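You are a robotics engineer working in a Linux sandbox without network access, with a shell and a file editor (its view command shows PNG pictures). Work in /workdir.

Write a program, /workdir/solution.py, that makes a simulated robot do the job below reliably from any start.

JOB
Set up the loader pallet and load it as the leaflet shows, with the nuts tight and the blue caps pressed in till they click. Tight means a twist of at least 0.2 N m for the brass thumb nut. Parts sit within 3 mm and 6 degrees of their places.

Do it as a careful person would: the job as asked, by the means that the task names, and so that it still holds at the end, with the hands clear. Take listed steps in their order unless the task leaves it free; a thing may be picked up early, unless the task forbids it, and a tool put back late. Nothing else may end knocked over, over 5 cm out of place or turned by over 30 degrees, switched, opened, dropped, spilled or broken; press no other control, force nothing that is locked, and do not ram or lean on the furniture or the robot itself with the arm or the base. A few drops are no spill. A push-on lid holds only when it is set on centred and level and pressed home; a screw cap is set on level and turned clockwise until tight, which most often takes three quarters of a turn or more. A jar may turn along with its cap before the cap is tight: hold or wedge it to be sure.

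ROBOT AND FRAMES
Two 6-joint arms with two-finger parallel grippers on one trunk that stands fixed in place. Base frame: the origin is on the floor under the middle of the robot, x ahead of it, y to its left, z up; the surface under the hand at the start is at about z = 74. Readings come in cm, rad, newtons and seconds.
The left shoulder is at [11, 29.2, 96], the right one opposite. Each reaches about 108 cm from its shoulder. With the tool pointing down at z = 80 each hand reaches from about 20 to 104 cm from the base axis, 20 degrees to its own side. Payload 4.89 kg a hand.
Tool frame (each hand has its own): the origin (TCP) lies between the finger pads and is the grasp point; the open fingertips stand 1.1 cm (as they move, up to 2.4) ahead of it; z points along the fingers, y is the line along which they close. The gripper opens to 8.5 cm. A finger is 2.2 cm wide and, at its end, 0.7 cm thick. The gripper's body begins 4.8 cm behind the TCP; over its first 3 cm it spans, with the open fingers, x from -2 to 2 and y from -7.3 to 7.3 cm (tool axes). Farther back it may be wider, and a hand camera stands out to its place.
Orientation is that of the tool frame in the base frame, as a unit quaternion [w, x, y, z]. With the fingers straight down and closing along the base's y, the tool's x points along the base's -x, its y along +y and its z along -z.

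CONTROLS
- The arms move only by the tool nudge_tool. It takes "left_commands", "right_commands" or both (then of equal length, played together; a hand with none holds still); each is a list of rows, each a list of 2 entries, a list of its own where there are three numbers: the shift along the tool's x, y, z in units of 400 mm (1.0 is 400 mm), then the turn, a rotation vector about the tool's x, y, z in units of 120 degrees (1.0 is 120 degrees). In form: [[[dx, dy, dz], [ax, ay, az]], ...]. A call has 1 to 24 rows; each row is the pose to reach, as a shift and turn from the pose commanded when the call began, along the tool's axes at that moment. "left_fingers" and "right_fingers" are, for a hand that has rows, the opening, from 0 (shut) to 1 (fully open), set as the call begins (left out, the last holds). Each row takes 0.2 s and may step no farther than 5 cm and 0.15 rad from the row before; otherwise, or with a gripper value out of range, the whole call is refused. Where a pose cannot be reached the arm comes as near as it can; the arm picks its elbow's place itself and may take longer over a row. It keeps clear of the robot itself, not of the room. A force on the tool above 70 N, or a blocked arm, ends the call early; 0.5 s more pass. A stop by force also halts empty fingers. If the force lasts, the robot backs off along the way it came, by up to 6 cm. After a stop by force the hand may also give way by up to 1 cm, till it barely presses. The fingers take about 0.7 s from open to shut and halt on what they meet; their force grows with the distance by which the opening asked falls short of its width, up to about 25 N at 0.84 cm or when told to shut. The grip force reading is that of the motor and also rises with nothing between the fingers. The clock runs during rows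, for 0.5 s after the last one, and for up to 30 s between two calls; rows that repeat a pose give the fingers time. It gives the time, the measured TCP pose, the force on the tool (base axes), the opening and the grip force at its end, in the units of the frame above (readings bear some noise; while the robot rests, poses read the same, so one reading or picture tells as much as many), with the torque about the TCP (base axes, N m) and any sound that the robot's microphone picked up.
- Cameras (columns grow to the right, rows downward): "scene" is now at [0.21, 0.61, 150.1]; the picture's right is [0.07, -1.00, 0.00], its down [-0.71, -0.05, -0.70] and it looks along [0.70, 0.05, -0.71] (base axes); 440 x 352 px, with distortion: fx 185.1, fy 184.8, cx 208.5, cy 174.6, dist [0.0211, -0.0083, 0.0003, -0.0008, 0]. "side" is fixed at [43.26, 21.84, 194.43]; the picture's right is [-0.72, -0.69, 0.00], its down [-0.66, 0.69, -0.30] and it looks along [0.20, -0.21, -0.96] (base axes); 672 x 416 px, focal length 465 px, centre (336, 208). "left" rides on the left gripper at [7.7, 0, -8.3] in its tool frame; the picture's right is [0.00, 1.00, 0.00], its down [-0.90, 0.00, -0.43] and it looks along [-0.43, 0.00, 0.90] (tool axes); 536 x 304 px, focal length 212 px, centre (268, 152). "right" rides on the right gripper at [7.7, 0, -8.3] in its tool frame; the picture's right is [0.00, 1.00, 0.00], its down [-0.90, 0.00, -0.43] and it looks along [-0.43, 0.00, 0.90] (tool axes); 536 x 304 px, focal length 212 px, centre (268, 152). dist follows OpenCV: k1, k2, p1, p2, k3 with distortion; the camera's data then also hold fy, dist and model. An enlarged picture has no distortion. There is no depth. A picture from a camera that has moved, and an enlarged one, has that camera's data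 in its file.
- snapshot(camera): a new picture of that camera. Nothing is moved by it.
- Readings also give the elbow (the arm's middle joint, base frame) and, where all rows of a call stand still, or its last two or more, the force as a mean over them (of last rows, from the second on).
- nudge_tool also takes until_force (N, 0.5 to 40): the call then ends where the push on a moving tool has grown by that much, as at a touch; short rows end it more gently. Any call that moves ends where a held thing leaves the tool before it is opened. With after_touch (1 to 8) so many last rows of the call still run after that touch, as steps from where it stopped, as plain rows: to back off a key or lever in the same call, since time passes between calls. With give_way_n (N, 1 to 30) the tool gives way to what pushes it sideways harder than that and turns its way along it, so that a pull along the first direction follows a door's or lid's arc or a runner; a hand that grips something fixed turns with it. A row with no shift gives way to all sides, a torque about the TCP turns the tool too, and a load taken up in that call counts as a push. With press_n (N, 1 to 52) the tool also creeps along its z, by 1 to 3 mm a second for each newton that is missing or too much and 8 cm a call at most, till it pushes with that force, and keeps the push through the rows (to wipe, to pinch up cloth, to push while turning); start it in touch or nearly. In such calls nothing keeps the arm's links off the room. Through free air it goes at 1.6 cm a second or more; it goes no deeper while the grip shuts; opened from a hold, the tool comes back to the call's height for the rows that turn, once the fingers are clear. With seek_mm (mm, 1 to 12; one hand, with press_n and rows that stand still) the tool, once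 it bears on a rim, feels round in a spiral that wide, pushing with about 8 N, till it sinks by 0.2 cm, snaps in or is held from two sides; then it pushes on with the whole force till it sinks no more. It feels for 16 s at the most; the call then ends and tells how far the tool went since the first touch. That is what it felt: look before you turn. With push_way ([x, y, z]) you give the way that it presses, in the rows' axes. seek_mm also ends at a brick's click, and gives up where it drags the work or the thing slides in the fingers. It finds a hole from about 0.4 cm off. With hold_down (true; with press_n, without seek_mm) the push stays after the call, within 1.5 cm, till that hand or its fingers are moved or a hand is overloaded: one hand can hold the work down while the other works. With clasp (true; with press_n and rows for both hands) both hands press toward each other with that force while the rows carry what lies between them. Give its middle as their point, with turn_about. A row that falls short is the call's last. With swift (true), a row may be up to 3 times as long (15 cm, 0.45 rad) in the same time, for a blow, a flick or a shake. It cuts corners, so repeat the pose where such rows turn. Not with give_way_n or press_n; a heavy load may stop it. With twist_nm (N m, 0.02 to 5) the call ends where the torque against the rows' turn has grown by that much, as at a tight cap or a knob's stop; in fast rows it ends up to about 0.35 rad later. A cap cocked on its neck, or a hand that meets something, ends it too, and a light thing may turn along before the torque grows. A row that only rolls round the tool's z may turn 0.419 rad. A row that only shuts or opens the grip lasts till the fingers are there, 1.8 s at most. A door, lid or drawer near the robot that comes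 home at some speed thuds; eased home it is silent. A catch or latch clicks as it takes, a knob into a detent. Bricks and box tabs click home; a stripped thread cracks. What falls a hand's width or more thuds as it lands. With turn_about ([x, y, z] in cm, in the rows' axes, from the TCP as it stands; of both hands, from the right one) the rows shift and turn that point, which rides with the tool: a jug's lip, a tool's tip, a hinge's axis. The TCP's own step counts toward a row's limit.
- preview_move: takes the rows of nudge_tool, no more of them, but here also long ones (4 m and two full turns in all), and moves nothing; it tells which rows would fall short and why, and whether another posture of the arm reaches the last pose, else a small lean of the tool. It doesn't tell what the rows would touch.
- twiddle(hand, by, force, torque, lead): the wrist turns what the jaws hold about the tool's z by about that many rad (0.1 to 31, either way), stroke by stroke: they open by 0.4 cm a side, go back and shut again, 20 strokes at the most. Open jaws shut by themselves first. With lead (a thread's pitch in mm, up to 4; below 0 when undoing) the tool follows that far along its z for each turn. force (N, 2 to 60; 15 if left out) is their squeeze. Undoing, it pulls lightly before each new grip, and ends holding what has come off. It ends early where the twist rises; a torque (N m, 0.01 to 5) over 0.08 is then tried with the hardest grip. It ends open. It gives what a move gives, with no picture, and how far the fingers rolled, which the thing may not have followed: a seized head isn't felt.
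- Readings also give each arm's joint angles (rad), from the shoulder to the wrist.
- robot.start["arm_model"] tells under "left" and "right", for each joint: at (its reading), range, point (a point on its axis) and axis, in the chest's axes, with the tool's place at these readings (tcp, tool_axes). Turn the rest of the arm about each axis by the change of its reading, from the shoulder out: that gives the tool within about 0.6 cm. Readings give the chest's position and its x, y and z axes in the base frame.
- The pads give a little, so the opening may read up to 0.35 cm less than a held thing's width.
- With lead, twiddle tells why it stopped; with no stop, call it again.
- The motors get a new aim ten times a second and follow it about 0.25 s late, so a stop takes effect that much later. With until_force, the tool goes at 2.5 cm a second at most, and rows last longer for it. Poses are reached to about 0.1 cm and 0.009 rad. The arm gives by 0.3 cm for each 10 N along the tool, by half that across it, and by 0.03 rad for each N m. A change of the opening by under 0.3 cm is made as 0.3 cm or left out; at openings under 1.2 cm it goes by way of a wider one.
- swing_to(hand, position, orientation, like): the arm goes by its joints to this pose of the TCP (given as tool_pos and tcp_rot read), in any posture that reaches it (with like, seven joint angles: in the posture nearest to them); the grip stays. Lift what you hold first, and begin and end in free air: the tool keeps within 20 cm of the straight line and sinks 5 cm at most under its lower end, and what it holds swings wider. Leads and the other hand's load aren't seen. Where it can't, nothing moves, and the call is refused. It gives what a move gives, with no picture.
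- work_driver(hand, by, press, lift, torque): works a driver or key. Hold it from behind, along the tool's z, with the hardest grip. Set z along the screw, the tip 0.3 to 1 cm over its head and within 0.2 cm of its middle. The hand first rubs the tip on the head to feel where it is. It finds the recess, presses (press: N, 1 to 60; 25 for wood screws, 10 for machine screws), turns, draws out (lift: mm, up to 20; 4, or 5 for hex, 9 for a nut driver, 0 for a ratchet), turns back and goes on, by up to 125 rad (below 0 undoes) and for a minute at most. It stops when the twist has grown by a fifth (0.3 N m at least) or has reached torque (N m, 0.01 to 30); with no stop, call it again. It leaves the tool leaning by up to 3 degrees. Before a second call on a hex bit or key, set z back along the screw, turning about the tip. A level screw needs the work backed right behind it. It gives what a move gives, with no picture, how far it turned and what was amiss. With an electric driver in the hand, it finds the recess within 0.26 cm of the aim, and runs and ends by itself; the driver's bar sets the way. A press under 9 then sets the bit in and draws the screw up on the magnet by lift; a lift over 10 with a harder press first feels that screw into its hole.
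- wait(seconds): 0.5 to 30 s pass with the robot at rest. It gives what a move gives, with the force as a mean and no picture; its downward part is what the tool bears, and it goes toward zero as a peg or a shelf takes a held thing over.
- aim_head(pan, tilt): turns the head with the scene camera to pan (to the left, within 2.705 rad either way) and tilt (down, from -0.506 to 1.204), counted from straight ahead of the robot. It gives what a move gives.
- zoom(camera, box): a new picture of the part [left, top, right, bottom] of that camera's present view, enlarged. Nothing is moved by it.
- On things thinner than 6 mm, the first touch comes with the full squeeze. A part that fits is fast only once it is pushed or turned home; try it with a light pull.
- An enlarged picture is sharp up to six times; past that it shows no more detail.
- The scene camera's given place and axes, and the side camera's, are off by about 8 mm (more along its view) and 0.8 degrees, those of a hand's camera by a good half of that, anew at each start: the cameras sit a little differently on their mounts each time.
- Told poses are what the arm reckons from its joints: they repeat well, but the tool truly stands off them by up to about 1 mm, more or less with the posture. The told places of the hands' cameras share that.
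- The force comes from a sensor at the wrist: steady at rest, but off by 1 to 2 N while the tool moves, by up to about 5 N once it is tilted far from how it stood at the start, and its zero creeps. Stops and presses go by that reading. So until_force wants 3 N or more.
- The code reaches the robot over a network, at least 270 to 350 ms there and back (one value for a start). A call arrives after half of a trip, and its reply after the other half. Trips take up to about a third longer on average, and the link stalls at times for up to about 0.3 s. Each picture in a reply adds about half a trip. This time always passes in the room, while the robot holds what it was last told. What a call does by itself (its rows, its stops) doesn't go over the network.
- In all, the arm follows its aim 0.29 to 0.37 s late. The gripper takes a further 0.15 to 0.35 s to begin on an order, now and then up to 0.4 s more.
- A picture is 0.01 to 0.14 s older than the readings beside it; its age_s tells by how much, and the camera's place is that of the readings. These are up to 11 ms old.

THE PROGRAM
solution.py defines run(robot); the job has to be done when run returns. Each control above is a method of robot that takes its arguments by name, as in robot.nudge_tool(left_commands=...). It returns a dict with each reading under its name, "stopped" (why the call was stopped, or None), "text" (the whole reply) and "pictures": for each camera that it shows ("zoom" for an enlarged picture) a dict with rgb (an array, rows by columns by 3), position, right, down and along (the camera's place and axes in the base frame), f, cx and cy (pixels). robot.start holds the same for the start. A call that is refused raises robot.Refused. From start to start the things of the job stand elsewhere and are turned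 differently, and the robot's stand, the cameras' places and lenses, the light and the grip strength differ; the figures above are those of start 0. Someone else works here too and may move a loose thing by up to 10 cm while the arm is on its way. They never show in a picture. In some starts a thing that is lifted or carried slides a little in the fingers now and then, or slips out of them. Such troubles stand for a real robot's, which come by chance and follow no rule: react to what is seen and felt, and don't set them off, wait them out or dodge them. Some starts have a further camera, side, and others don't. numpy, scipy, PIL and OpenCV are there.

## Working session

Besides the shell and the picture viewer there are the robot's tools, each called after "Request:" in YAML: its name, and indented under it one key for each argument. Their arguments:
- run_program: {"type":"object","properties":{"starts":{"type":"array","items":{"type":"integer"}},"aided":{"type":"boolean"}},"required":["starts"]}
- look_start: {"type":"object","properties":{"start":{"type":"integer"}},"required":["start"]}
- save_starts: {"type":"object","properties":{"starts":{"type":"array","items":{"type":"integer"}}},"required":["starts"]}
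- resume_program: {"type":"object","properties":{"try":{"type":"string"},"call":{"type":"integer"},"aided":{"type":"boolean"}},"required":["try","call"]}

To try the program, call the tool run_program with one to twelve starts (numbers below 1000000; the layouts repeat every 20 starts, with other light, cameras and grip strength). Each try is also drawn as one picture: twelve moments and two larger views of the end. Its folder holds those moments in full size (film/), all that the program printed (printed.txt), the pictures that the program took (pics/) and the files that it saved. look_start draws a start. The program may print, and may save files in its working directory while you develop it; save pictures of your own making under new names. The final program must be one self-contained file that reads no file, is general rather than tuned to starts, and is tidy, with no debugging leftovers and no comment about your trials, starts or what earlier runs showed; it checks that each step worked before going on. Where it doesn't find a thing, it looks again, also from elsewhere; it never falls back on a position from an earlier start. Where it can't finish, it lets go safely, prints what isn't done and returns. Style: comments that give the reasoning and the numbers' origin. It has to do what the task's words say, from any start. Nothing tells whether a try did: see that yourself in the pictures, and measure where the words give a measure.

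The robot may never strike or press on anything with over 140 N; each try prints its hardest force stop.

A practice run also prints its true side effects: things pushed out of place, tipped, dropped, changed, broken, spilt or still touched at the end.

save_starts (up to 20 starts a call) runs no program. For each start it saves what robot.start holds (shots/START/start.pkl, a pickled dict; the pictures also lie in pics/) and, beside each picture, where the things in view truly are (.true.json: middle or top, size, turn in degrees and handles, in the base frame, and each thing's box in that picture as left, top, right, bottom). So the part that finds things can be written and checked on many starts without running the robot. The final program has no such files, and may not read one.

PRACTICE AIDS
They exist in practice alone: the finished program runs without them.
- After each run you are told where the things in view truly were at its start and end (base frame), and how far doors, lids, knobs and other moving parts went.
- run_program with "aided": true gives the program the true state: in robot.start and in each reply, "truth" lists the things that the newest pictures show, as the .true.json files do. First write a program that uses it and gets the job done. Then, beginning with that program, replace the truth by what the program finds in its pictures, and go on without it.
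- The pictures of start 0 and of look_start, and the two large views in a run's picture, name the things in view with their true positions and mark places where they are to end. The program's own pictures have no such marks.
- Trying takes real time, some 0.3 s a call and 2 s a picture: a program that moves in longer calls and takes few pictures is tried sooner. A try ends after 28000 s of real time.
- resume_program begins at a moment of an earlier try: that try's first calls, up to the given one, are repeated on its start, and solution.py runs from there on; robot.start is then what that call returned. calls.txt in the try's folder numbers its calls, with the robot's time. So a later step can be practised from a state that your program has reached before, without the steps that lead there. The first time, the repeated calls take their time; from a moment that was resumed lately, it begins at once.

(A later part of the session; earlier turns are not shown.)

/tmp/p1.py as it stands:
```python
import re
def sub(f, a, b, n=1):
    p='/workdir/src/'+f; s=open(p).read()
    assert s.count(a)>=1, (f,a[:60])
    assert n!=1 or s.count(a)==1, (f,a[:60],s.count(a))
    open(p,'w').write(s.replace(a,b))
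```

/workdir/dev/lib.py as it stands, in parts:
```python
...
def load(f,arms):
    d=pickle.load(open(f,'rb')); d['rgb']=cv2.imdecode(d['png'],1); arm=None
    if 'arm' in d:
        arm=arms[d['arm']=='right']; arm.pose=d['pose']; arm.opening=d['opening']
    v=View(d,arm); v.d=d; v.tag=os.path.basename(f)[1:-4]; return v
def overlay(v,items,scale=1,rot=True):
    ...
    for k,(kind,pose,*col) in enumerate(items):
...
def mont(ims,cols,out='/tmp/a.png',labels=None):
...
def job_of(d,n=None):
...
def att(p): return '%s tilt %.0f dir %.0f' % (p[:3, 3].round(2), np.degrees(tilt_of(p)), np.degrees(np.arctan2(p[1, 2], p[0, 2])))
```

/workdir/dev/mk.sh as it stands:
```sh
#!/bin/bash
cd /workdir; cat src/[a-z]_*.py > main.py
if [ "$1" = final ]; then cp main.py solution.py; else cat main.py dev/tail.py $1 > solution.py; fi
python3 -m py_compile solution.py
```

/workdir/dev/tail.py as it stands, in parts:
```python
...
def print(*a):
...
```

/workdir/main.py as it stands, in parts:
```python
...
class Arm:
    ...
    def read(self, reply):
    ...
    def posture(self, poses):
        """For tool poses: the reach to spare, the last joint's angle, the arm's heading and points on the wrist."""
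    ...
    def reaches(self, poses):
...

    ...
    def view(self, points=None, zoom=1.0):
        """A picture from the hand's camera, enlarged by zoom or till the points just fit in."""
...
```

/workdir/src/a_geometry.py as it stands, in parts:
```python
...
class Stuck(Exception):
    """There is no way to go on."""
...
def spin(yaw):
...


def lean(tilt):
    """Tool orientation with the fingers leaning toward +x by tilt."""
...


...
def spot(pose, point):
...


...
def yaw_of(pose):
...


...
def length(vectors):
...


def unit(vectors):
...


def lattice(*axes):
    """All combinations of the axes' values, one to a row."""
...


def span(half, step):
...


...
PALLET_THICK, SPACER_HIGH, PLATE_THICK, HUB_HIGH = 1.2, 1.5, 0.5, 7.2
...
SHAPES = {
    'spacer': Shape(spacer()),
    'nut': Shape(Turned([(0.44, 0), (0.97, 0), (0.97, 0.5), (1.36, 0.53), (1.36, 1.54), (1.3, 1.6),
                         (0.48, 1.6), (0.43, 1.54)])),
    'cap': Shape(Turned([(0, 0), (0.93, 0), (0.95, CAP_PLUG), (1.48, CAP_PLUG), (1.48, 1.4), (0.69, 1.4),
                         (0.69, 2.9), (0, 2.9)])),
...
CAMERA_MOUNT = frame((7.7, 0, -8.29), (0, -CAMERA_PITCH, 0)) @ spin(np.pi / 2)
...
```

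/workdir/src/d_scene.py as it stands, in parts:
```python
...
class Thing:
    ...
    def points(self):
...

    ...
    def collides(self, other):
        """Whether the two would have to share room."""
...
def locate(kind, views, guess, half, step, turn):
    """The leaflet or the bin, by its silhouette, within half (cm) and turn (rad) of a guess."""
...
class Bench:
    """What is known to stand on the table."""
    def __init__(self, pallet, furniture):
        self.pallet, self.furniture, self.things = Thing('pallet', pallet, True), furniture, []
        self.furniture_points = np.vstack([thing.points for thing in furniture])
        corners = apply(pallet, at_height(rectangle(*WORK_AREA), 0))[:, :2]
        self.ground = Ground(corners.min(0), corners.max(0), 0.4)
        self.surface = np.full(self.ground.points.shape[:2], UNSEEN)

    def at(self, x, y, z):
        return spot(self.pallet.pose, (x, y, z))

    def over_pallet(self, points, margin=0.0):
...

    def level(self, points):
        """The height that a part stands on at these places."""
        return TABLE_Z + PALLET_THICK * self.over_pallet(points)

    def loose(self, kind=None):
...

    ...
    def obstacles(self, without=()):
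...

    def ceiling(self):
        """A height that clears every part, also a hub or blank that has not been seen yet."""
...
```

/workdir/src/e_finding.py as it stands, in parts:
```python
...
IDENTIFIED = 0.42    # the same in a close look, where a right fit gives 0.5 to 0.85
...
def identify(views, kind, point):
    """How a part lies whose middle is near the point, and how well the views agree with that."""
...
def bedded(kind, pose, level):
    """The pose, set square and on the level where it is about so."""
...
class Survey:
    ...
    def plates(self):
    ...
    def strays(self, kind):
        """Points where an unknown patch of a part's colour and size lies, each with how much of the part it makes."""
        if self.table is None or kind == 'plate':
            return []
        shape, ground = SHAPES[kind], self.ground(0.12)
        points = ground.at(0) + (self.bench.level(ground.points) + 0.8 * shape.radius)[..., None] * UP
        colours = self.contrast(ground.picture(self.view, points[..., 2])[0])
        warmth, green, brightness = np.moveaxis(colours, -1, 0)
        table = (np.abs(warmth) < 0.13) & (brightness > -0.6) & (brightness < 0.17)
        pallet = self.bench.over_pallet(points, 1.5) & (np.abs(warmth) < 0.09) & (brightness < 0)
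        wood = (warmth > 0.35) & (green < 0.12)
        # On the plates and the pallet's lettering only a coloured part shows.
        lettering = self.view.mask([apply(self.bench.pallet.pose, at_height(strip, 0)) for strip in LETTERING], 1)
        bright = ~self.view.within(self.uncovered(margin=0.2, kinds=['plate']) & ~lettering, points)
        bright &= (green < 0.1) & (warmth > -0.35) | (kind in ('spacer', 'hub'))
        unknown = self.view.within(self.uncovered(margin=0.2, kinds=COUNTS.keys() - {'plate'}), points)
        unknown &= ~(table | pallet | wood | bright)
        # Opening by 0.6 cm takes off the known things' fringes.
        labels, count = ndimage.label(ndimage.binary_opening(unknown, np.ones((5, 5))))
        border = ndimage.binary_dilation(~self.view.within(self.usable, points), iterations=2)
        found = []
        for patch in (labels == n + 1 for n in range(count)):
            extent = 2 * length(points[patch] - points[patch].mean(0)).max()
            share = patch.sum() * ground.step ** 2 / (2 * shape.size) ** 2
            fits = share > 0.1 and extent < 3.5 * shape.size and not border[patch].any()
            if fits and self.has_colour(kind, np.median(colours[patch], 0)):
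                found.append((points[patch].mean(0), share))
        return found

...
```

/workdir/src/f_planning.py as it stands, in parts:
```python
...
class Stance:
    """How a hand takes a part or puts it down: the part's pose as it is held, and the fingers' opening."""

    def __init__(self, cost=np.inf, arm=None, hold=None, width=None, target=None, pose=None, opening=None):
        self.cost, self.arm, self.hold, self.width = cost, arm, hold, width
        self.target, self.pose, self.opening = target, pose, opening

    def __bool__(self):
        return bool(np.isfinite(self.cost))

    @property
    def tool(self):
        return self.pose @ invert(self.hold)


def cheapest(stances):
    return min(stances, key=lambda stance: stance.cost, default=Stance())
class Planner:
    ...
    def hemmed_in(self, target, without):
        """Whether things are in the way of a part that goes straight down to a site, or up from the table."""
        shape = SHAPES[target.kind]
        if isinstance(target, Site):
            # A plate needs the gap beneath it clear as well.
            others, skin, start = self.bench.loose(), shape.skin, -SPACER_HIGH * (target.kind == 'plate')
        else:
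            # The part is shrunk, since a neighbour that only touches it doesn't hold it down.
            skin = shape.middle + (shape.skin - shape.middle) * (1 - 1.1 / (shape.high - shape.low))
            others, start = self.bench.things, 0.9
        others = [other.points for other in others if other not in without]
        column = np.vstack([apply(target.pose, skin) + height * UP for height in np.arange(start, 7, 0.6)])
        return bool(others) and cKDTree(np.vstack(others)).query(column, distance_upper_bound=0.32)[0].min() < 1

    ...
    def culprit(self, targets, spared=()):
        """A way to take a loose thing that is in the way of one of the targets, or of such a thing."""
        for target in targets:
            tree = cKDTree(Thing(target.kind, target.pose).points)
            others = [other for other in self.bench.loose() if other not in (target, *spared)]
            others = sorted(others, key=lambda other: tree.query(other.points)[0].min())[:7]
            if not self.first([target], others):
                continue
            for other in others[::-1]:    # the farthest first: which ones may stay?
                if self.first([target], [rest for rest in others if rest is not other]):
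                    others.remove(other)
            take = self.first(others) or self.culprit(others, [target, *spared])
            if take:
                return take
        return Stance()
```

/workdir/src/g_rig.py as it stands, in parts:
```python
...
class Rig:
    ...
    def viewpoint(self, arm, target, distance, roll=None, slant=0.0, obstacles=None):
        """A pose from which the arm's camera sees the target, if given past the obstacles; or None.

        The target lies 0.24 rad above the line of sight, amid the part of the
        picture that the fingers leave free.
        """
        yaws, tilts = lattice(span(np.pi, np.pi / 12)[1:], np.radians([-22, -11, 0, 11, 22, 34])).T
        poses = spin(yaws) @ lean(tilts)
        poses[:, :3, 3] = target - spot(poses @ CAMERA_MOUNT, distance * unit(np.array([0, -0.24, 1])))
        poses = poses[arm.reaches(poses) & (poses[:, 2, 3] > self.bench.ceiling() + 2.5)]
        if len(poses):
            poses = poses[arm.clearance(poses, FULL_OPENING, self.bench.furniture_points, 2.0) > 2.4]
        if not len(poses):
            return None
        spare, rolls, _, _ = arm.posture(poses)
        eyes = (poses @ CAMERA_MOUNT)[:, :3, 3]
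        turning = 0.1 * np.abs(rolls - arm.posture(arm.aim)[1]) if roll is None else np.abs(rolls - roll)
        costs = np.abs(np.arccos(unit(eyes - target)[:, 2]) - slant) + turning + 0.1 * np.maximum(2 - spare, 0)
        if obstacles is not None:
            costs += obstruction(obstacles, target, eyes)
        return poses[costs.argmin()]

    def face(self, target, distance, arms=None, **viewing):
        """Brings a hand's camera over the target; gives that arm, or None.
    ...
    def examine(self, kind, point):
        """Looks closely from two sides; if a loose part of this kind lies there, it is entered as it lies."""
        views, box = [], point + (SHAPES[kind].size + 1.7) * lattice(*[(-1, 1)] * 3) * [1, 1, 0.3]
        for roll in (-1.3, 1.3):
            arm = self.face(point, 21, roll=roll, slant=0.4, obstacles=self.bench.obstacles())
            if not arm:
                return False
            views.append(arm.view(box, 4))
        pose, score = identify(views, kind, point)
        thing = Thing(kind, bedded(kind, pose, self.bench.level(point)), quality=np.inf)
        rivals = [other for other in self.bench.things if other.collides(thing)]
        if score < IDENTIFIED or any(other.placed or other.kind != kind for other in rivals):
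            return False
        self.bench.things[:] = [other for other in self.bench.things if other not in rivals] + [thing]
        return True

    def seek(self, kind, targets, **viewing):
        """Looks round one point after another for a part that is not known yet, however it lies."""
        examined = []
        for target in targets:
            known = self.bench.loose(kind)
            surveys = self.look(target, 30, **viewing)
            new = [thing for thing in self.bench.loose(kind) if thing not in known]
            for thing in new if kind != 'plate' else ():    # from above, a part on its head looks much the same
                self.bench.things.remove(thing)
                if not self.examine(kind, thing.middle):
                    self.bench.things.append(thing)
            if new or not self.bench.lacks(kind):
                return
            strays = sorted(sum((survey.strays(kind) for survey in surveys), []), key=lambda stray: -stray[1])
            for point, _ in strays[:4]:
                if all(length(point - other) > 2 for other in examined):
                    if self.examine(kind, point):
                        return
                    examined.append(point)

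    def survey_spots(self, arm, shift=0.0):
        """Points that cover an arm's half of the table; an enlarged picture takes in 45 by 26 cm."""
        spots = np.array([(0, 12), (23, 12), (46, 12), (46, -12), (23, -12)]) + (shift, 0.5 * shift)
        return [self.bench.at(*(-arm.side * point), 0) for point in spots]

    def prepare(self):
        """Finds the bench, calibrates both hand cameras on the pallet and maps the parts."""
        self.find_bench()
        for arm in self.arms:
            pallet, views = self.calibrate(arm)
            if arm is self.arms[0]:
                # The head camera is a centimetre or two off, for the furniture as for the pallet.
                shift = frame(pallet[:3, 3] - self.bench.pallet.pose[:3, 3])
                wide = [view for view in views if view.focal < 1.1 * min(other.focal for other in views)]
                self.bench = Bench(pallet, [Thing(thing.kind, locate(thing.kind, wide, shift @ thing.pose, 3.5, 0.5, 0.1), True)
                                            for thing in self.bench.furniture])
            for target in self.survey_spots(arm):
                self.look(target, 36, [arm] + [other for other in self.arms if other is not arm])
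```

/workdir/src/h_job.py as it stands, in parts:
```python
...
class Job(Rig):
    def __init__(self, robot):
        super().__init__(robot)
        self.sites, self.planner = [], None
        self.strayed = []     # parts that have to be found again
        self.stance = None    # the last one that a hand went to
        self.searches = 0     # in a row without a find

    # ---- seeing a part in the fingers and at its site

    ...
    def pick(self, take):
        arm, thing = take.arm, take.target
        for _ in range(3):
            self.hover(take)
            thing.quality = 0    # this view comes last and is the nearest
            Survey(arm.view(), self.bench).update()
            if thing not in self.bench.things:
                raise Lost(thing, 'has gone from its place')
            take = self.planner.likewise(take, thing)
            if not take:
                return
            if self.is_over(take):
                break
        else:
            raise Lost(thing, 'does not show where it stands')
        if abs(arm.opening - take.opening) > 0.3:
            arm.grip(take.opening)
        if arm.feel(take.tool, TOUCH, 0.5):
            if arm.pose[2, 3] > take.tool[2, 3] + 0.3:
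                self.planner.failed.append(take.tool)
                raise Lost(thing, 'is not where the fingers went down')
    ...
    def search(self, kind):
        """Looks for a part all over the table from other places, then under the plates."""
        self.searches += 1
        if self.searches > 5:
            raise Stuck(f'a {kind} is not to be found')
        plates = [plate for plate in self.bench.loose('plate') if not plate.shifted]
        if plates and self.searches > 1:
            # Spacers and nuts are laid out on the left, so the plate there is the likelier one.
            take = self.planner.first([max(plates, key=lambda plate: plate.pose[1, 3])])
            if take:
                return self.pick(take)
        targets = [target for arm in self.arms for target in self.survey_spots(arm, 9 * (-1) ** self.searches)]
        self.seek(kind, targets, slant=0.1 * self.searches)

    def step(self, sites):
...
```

View /tmp/a.png

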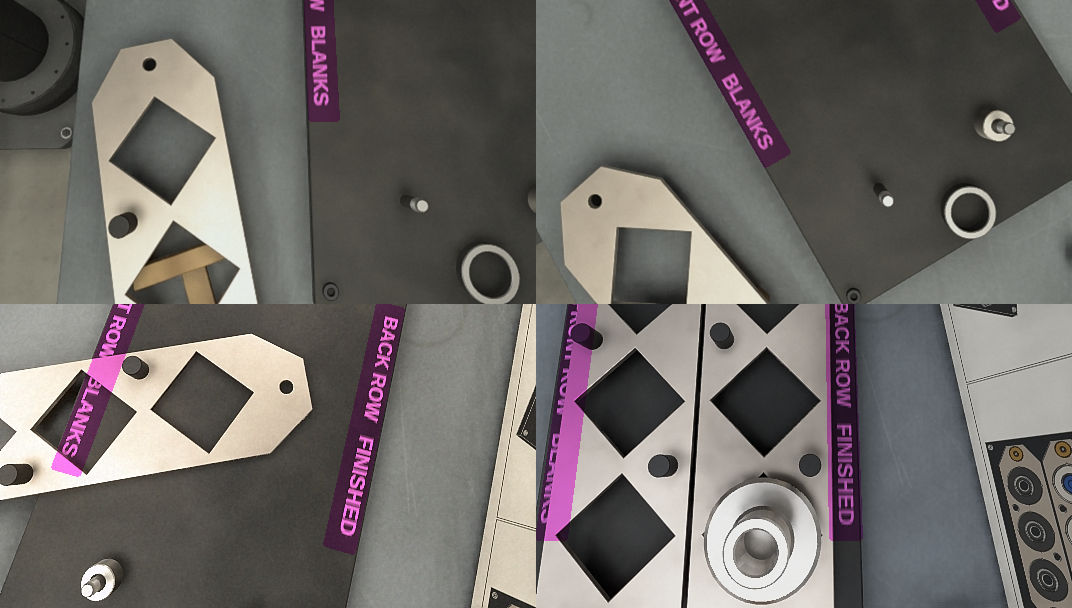

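```bash
cd /workdir; cat > /tmp/e2.py <<'EOF'
exec(open('/tmp/p1.py').read())
sub('e_finding.py',"bright &= (green < 0.1) & (warmth > -0.35) | (kind in ('spacer', 'hub'))","bright &= (kind in ('spacer', 'hub')) | ((green < 0.1) & (warmth > -0.35))")
sub('g_rig.py','''        yaws, tilts = lattice(span(np.pi, np.pi / 12)[1:], np.radians([-22, -11, 0, 11, 22, 34])).T
        poses = spin(yaws) @ lean(tilts)
        poses[:, :3, 3] = target - spot(poses @ CAMERA_MOUNT, distance * unit(np.array([0, -0.24, 1])))
        poses = poses[arm.reaches(poses) & (poses[:, 2, 3] > self.bench.ceiling() + 2.5)]
''','''        yaws, tilts = lattice(span(np.pi, np.pi / 12)[1:], np.radians([-22, -11, 0, 11, 22, 34])).T
        poses = spin(yaws) @ lean(tilts)
        sight = (poses @ CAMERA_MOUNT)[:, :3, :3] @ unit(np.array([0, -0.24, 1]))
        poses[:, :3, 3] = target - distance * sight - spot(poses, CAMERA_MOUNT[:3, 3])
        # Where the fingers would be among the parts, the camera stands farther back.
        back = np.maximum(self.bench.ceiling() + 2.5 - poses[:, 2, 3], 0) / np.maximum(-sight[:, 2], 0.1)
        poses[:, :3, 3] -= back[:, None] * sight
        poses = poses[arm.reaches(poses) & (back < 8)]
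''')
sub('g_rig.py','''        costs = np.abs(np.arccos(unit(eyes - target)[:, 2]) - slant) + turning + 0.1 * np.maximum(2 - spare, 0)
''','''        costs = np.abs(np.arccos(unit(eyes - target)[:, 2]) - slant) + turning
        costs += 0.1 * np.maximum(2 - spare, 0) + 0.05 * length(eyes - target)
''')
sub('g_rig.py','''        pose, score = identify(views, kind, point)
        thing = Thing(kind, bedded(kind, pose, self.bench.level(point)), quality=np.inf)
        rivals = [other for other in self.bench.things if other.collides(thing)]
        if score < IDENTIFIED or any(other.placed or other.kind != kind for other in rivals):
            return False
''','''        pose, score = identify(views, kind, point)
        thing = Thing(kind, bedded(kind, pose, self.bench.level(point)), quality=np.inf)
        sunk = np.max(self.bench.level(thing.points) - thing.points[:, 2]) > 0.7
        rivals = [other for other in self.bench.things if other.collides(thing)]
        if score < IDENTIFIED or sunk or any(other.placed or other.kind != kind for other in rivals):
            return False
''')
sub('g_rig.py','''    def seek(self, kind, targets, **viewing):
        """Looks round one point after another for a part that is not known yet, however it lies."""''',
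'''    def seek(self, kind, targets, fallen=True, **viewing):
        """Looks round one point after another for a part that is not known yet; also for a fallen one if told."""''')
sub('g_rig.py','''            strays = sorted(sum((survey.strays(kind) for survey in surveys), []), key=lambda stray: -stray[1])
            for point, _ in strays[:4]:
''','''            strays = [stray for survey in surveys if fallen for stray in survey.strays(kind)]
            for point, _ in sorted(strays, key=lambda stray: -stray[1])[:4]:
''')
sub('g_rig.py','''                self.bench = Bench(pallet, [Thing(thing.kind, locate(thing.kind, wide, shift @ thing.pose, 3.5, 0.5, 0.1), True)
                                            for thing in self.bench.furniture])
''','''                for thing in self.bench.furniture:
                    thing.pose = locate(thing.kind, wide, shift @ thing.pose, 3.5, 0.5, 0.1)
                self.bench = Bench(pallet, self.bench.furniture)
''')
sub('g_rig.py','''    def survey_spots(self''','''    def check_leaflet(self):
        """Finds the leaflet anew, from over both ends of its lower edge: a falling part may have shoved it."""
        leaflet, views = self.bench.furniture[0], []
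        for x in (-12, 12):
            arm = self.face(spot(leaflet.pose, (x, -2, 0)), 40, slant=0.4)
            views += [arm.view()] if arm else []
        leaflet.pose = locate(leaflet.kind, views, leaflet.pose, 5, 0.5, 0.2)

    def survey_spots(self''')
sub('d_scene.py','''        self.furniture_points = np.vstack([thing.points for thing in furniture])
''','')
sub('d_scene.py','''    def at(self, x, y, z):
''','''    @property
    def furniture_points(self):
        return np.vstack([thing.points for thing in self.furniture])

    def at(self, x, y, z):
''')
sub('f_planning.py','''        """Whether things are in the way of a part that goes straight down to a site, or up from the table."""
        shape = SHAPES[target.kind]
        if isinstance(target, Site):
            # A plate needs the gap beneath it clear as well.
            others, skin, start = self.bench.loose(), shape.skin, -SPACER_HIGH * (target.kind == 'plate')
        else:
            # The part is shrunk, since a neighbour that only touches it doesn't hold it down.
            skin = shape.middle + (shape.skin - shape.middle) * (1 - 1.1 / (shape.high - shape.low))
            others, start = self.bench.things, 0.9
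        others = [other.points for other in others if other not in without]
''','''        """Whether loose things are in the way of a part that goes straight down to a site, or up from the table."""
        shape = SHAPES[target.kind]
        if isinstance(target, Site):
            # A plate needs the gap beneath it clear as well.
            skin, start = shape.skin, -SPACER_HIGH * (target.kind == 'plate')
        else:
            # The part is shrunk, since a neighbour that only touches it doesn't hold it down.
            skin, start = shape.middle + (shape.skin - shape.middle) * (1 - 1.1 / (shape.high - shape.low)), 0.9
        others = [other.points for other in self.bench.loose() if other not in without]
''')
sub('h_job.py','''        """Looks for a part all over the table from other places, then under the plates."""
        self.searches += 1
        if self.searches > 5:
''','''        """Looks for a part all over the table from other places, then under the plates, then for a fallen one."""
        self.searches += 1
        if self.searches > 6:
''')
sub('h_job.py','''        targets = [target for arm in self.arms for target in self.survey_spots(arm, 9 * (-1) ** self.searches)]
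        self.seek(kind, targets, slant=0.1 * self.searches)
''','''        if self.searches > 1:
            self.check_leaflet()
        targets = [target for arm in self.arms for target in self.survey_spots(arm, 9 * (-1) ** self.searches)]
        self.seek(kind, targets, fallen=self.searches > 1, slant=0.1 * (self.searches % 5))
''')
sub('h_job.py','''        if not take:
            raise Stuck(f'no {kind} can be brought to its site')
        self.pick(take)
''','''        if take:
            return self.pick(take)
        # What is known of these parts, or of those on the pallet, may be wrong: they are found anew.
        self.deadlocks += 1
        if self.deadlocks > 3:
            raise Stuck(f'no {kind} can be brought to its site')
        self.strayed = [thing for thing in self.bench.loose() if thing in things or self.bench.over_pallet(thing.middle)]
''')
sub('h_job.py','''        self.searches = 0     # in a row without a find
''','''        self.searches = 0     # in a row without a find
        self.deadlocks = 0    # times that no way was found to go on
''')
EOF
python3 /tmp/e2.py; dev/mk.sh; cd dev; cat t21.py; cat > t35.py <<'EOF'
from lib import *
# leaflet relocation from ordinary look views
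d='017_start14'; J=job_of(d,130); B=J.bench; L=B.furniture[0]
ims=[]
for ns in ((107,119),(146,168),(109,168)):
    vs=[load(glob.glob(f'/workdir/runs/{d}/v{n:03d}_*.pkl')[0],J.arms) for n in ns]
    t=time.time(); p=locate('leaflet',vs,L.pose,5,0.5,0.2); print(att(p),np.degrees(yaw_of(p)),time.time()-t)
    ims+=[overlay(v,[('leaflet',p,(255,0,0))]) for v in vs]
mont(ims,2)
J=job_of('017_start8',200); B=J.bench; print(B.ceiling())
for a in J.arms:
  for roll in (-1.3,1.3):
    p=J.viewpoint(a,np.array([85.7,-46.8,75.2]),21,roll=roll,slant=0.4,obstacles=B.obstacles()); print(a.name,None if p is None else (p[:3,3],a.posture(p)[1],(p@CAMERA_MOUNT)[:3,3]))
for d in ('017_start8','017_start20','017_start14'):
  J=job_of(d); L=J.bench.furniture[0]
  for x in (-12,12):
    for a in J.arms:
      tg=spot(L.pose,(x,-2,0)); p=J.viewpoint(a,tg,40,slant=0.4); print(d,x,a.name,None if p is None else ((p@CAMERA_MOUNT)[:3,3]-tg))
EOF
python3 t35.py
```

```text
from lib import *
# plan the whole job on paper, from the first state of each run
for d in sys.argv[1:]:
    J=job_of(d); B,P=J.bench,J.planner; log=[]; t0=time.time()
    for it in range(60):
        waiting=[s for s in J.sites if not s.thing]
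        if not waiting: break
        sites=[s for s in waiting if s.kind==waiting[0].kind]; kind=sites[0].kind
        things=B.loose(kind)
        if not things: log.append('NO '+kind); sites[0].thing=1; continue
        take=P.direct(things,sites); how='d'
        if not take:
            take=P.first(things); how='v'
            if not (take and P.first(sites,[take.target])): take=P.culprit(sites if take else things); how='c'
        if not take: log.append('STUCK '+kind); break
        a,t=take.arm,take.target; B.things.remove(t); a.held,a.hold,a.opening=t,take.hold,take.width; a.aim=a.pose=raised(take.tool,3)
        put=cheapest(P.loaded(a,s) for s in sites if t.kind==kind)
        if put: J.fill(put.target,t,put.target.pose); log.append('%s%s:%s%.0f'%(how,a.name[0],t.kind,np.degrees(lean_of(take.tool))))
        else:
            put=P.resting_place(a,sites); log.append('[%s%s:%s aside %s]'%(how,a.name[0],t.kind,put and put.pose[:3,3].round(0)))
            if not put: break
            t.pose=put.pose; t.shifted=True
        B.things.append(t); a.held=None; a.aim=a.pose=raised(put.tool,3)
    print(d,'%.0fs'%(time.time()-t0),' '.join(log),flush=True)
[76.91  2.52 74.05] tilt 0 dir -20 -82.5439156559976 0.28215479850769043
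[76.92  2.54 74.05] tilt 0 dir -10 -82.55942785163776 0.2965991497039795
[76.77  2.58 74.05] tilt 0 dir -60 -82.6400225129066 0.2875344753265381
85.7473243272801
left None
left None
right (array([ 85.7 , -47.58,  88.25]), np.float64(-1.3867463561988416), array([ 85.7 , -38.43,  94.92]))
right (array([ 86.09, -46.13,  88.25]), np.float64(1.318884292310094), array([ 81.52, -54.04,  94.92]))
017_start8 -12 left [-15.81  15.81  33.17]
017_start8 -12 right [-11.18 -19.37  33.17]
017_start8 12 left [-14.38  24.91  27.79]
017_start8 12 right [-11.05 -11.05  36.82]
017_start20 -12 left [-15.81  15.81  33.17]
017_start20 -12 right [-15.81 -15.81  33.17]
017_start20 12 left [-14.38  24.91  27.79]
017_start20 12 right [-15.09  -4.04  36.82]
017_start14 -12 left [-11.05  11.05  36.82]
017_start14 -12 right [ -4.04 -15.09  36.82]
017_start14 12 left [-7.81 13.53 36.82]
017_start14 12 right [-11.05 -11.05  36.82]
```

View /tmp/a.png

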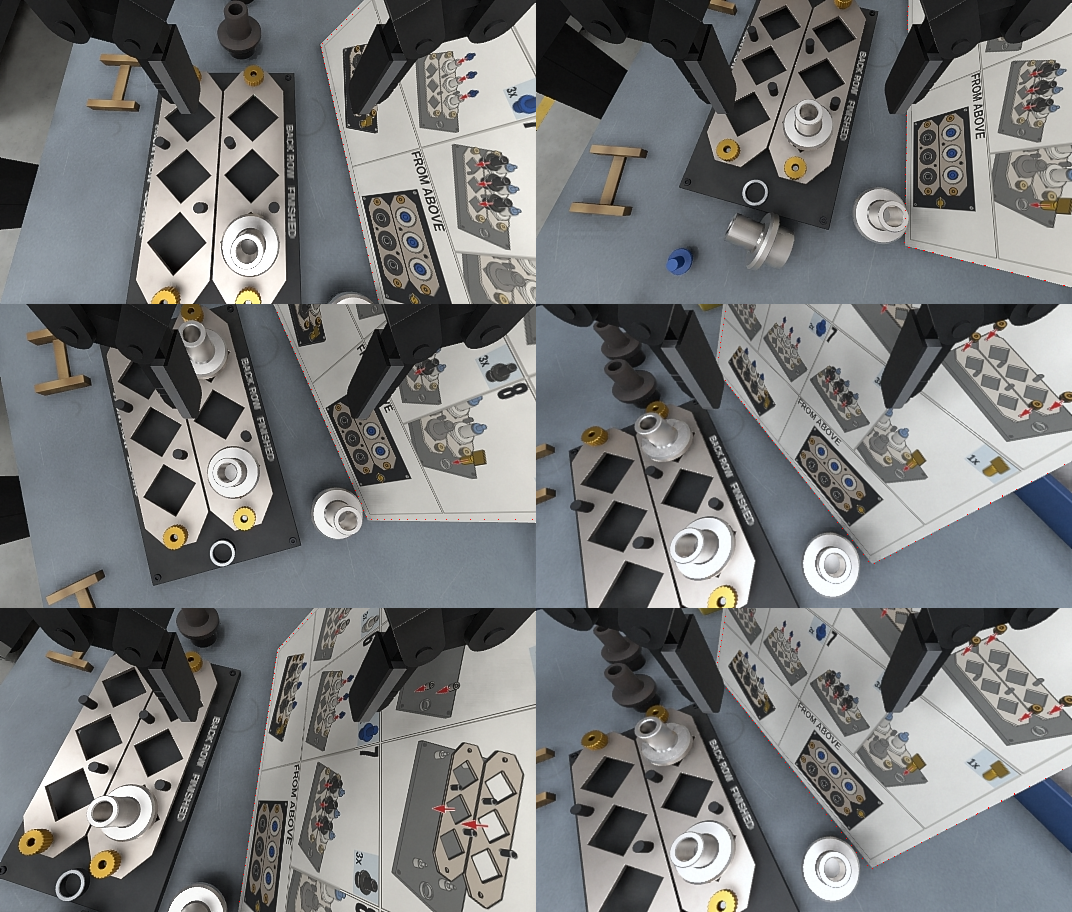

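```bash
cd /workdir; cat > /tmp/e3.py <<'EOF'
exec(open('/tmp/p1.py').read())
sub('g_rig.py',"self.bench.level(thing.points) - thing","self.bench.level(thing.points, -0.6) - thing")
sub('d_scene.py','''    def level(self, points):''','''    def level(self, points, margin=0.0):''')
sub('d_scene.py','''PALLET_THICK * self.over_pallet(points)''','''PALLET_THICK * self.over_pallet(points, margin)''')
EOF
python3 /tmp/e3.py; dev/mk.sh; cd dev; OMP_NUM_THREADS=1 python3 t21.py 017_start7 017_start13 017_start20 015_start36 | cut -c1-400; cd ..; dev/mk.sh dev/x_slip.py; cp -r src dev/snap/019
```

```text
017_start7 4s dr:spacer0 dl:spacer0 dl:spacer0 NO spacer dr:plate0 dl:plate0 dl:nut0 dl:nut0 dr:nut0 dr:nut0 dr:hub0 dr:hub0 dr:hub0 dr:cap0 dr:cap0 dr:cap0 dl:blank0 dl:blank0 dr:blank0 dr:marker0
017_start13 5s dl:spacer0 dl:spacer0 dl:spacer0 dl:spacer0 dl:plate1 dr:plate0 dl:nut0 dl:nut0 dl:nut0 dl:nut0 dr:hub0 dr:hub0 dr:hub0 dr:cap0 dr:cap0 dr:cap0 dl:blank0 dl:blank0 dl:blank0 dr:marker0
017_start20 4s dl:spacer0 dl:spacer0 [cl:plate aside [80.  0. 75.]] dl:spacer0 NO spacer dl:plate0 dr:plate0 dl:nut0 dl:nut0 dl:nut0 [vl:nut aside [ 72. -27.  74.]] dr:nut0 dr:hub0 dr:hub0 dr:hub11 dr:cap0 dr:cap0 dr:cap11 dl:blank0 dl:blank0 dl:blank11 dr:marker0
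015_start36 7s dl:spacer0 dl:spacer0 dr:spacer0 dr:spacer0 dr:plate1 dr:plate4 dl:nut0 dl:nut0 dr:nut0 dl:nut0 dr:hub0 dr:hub0 dr:hub0 dr:cap0 dr:cap0 dr:cap0 dr:blank0 dl:blank0 dr:blank0 dr:marker0
```

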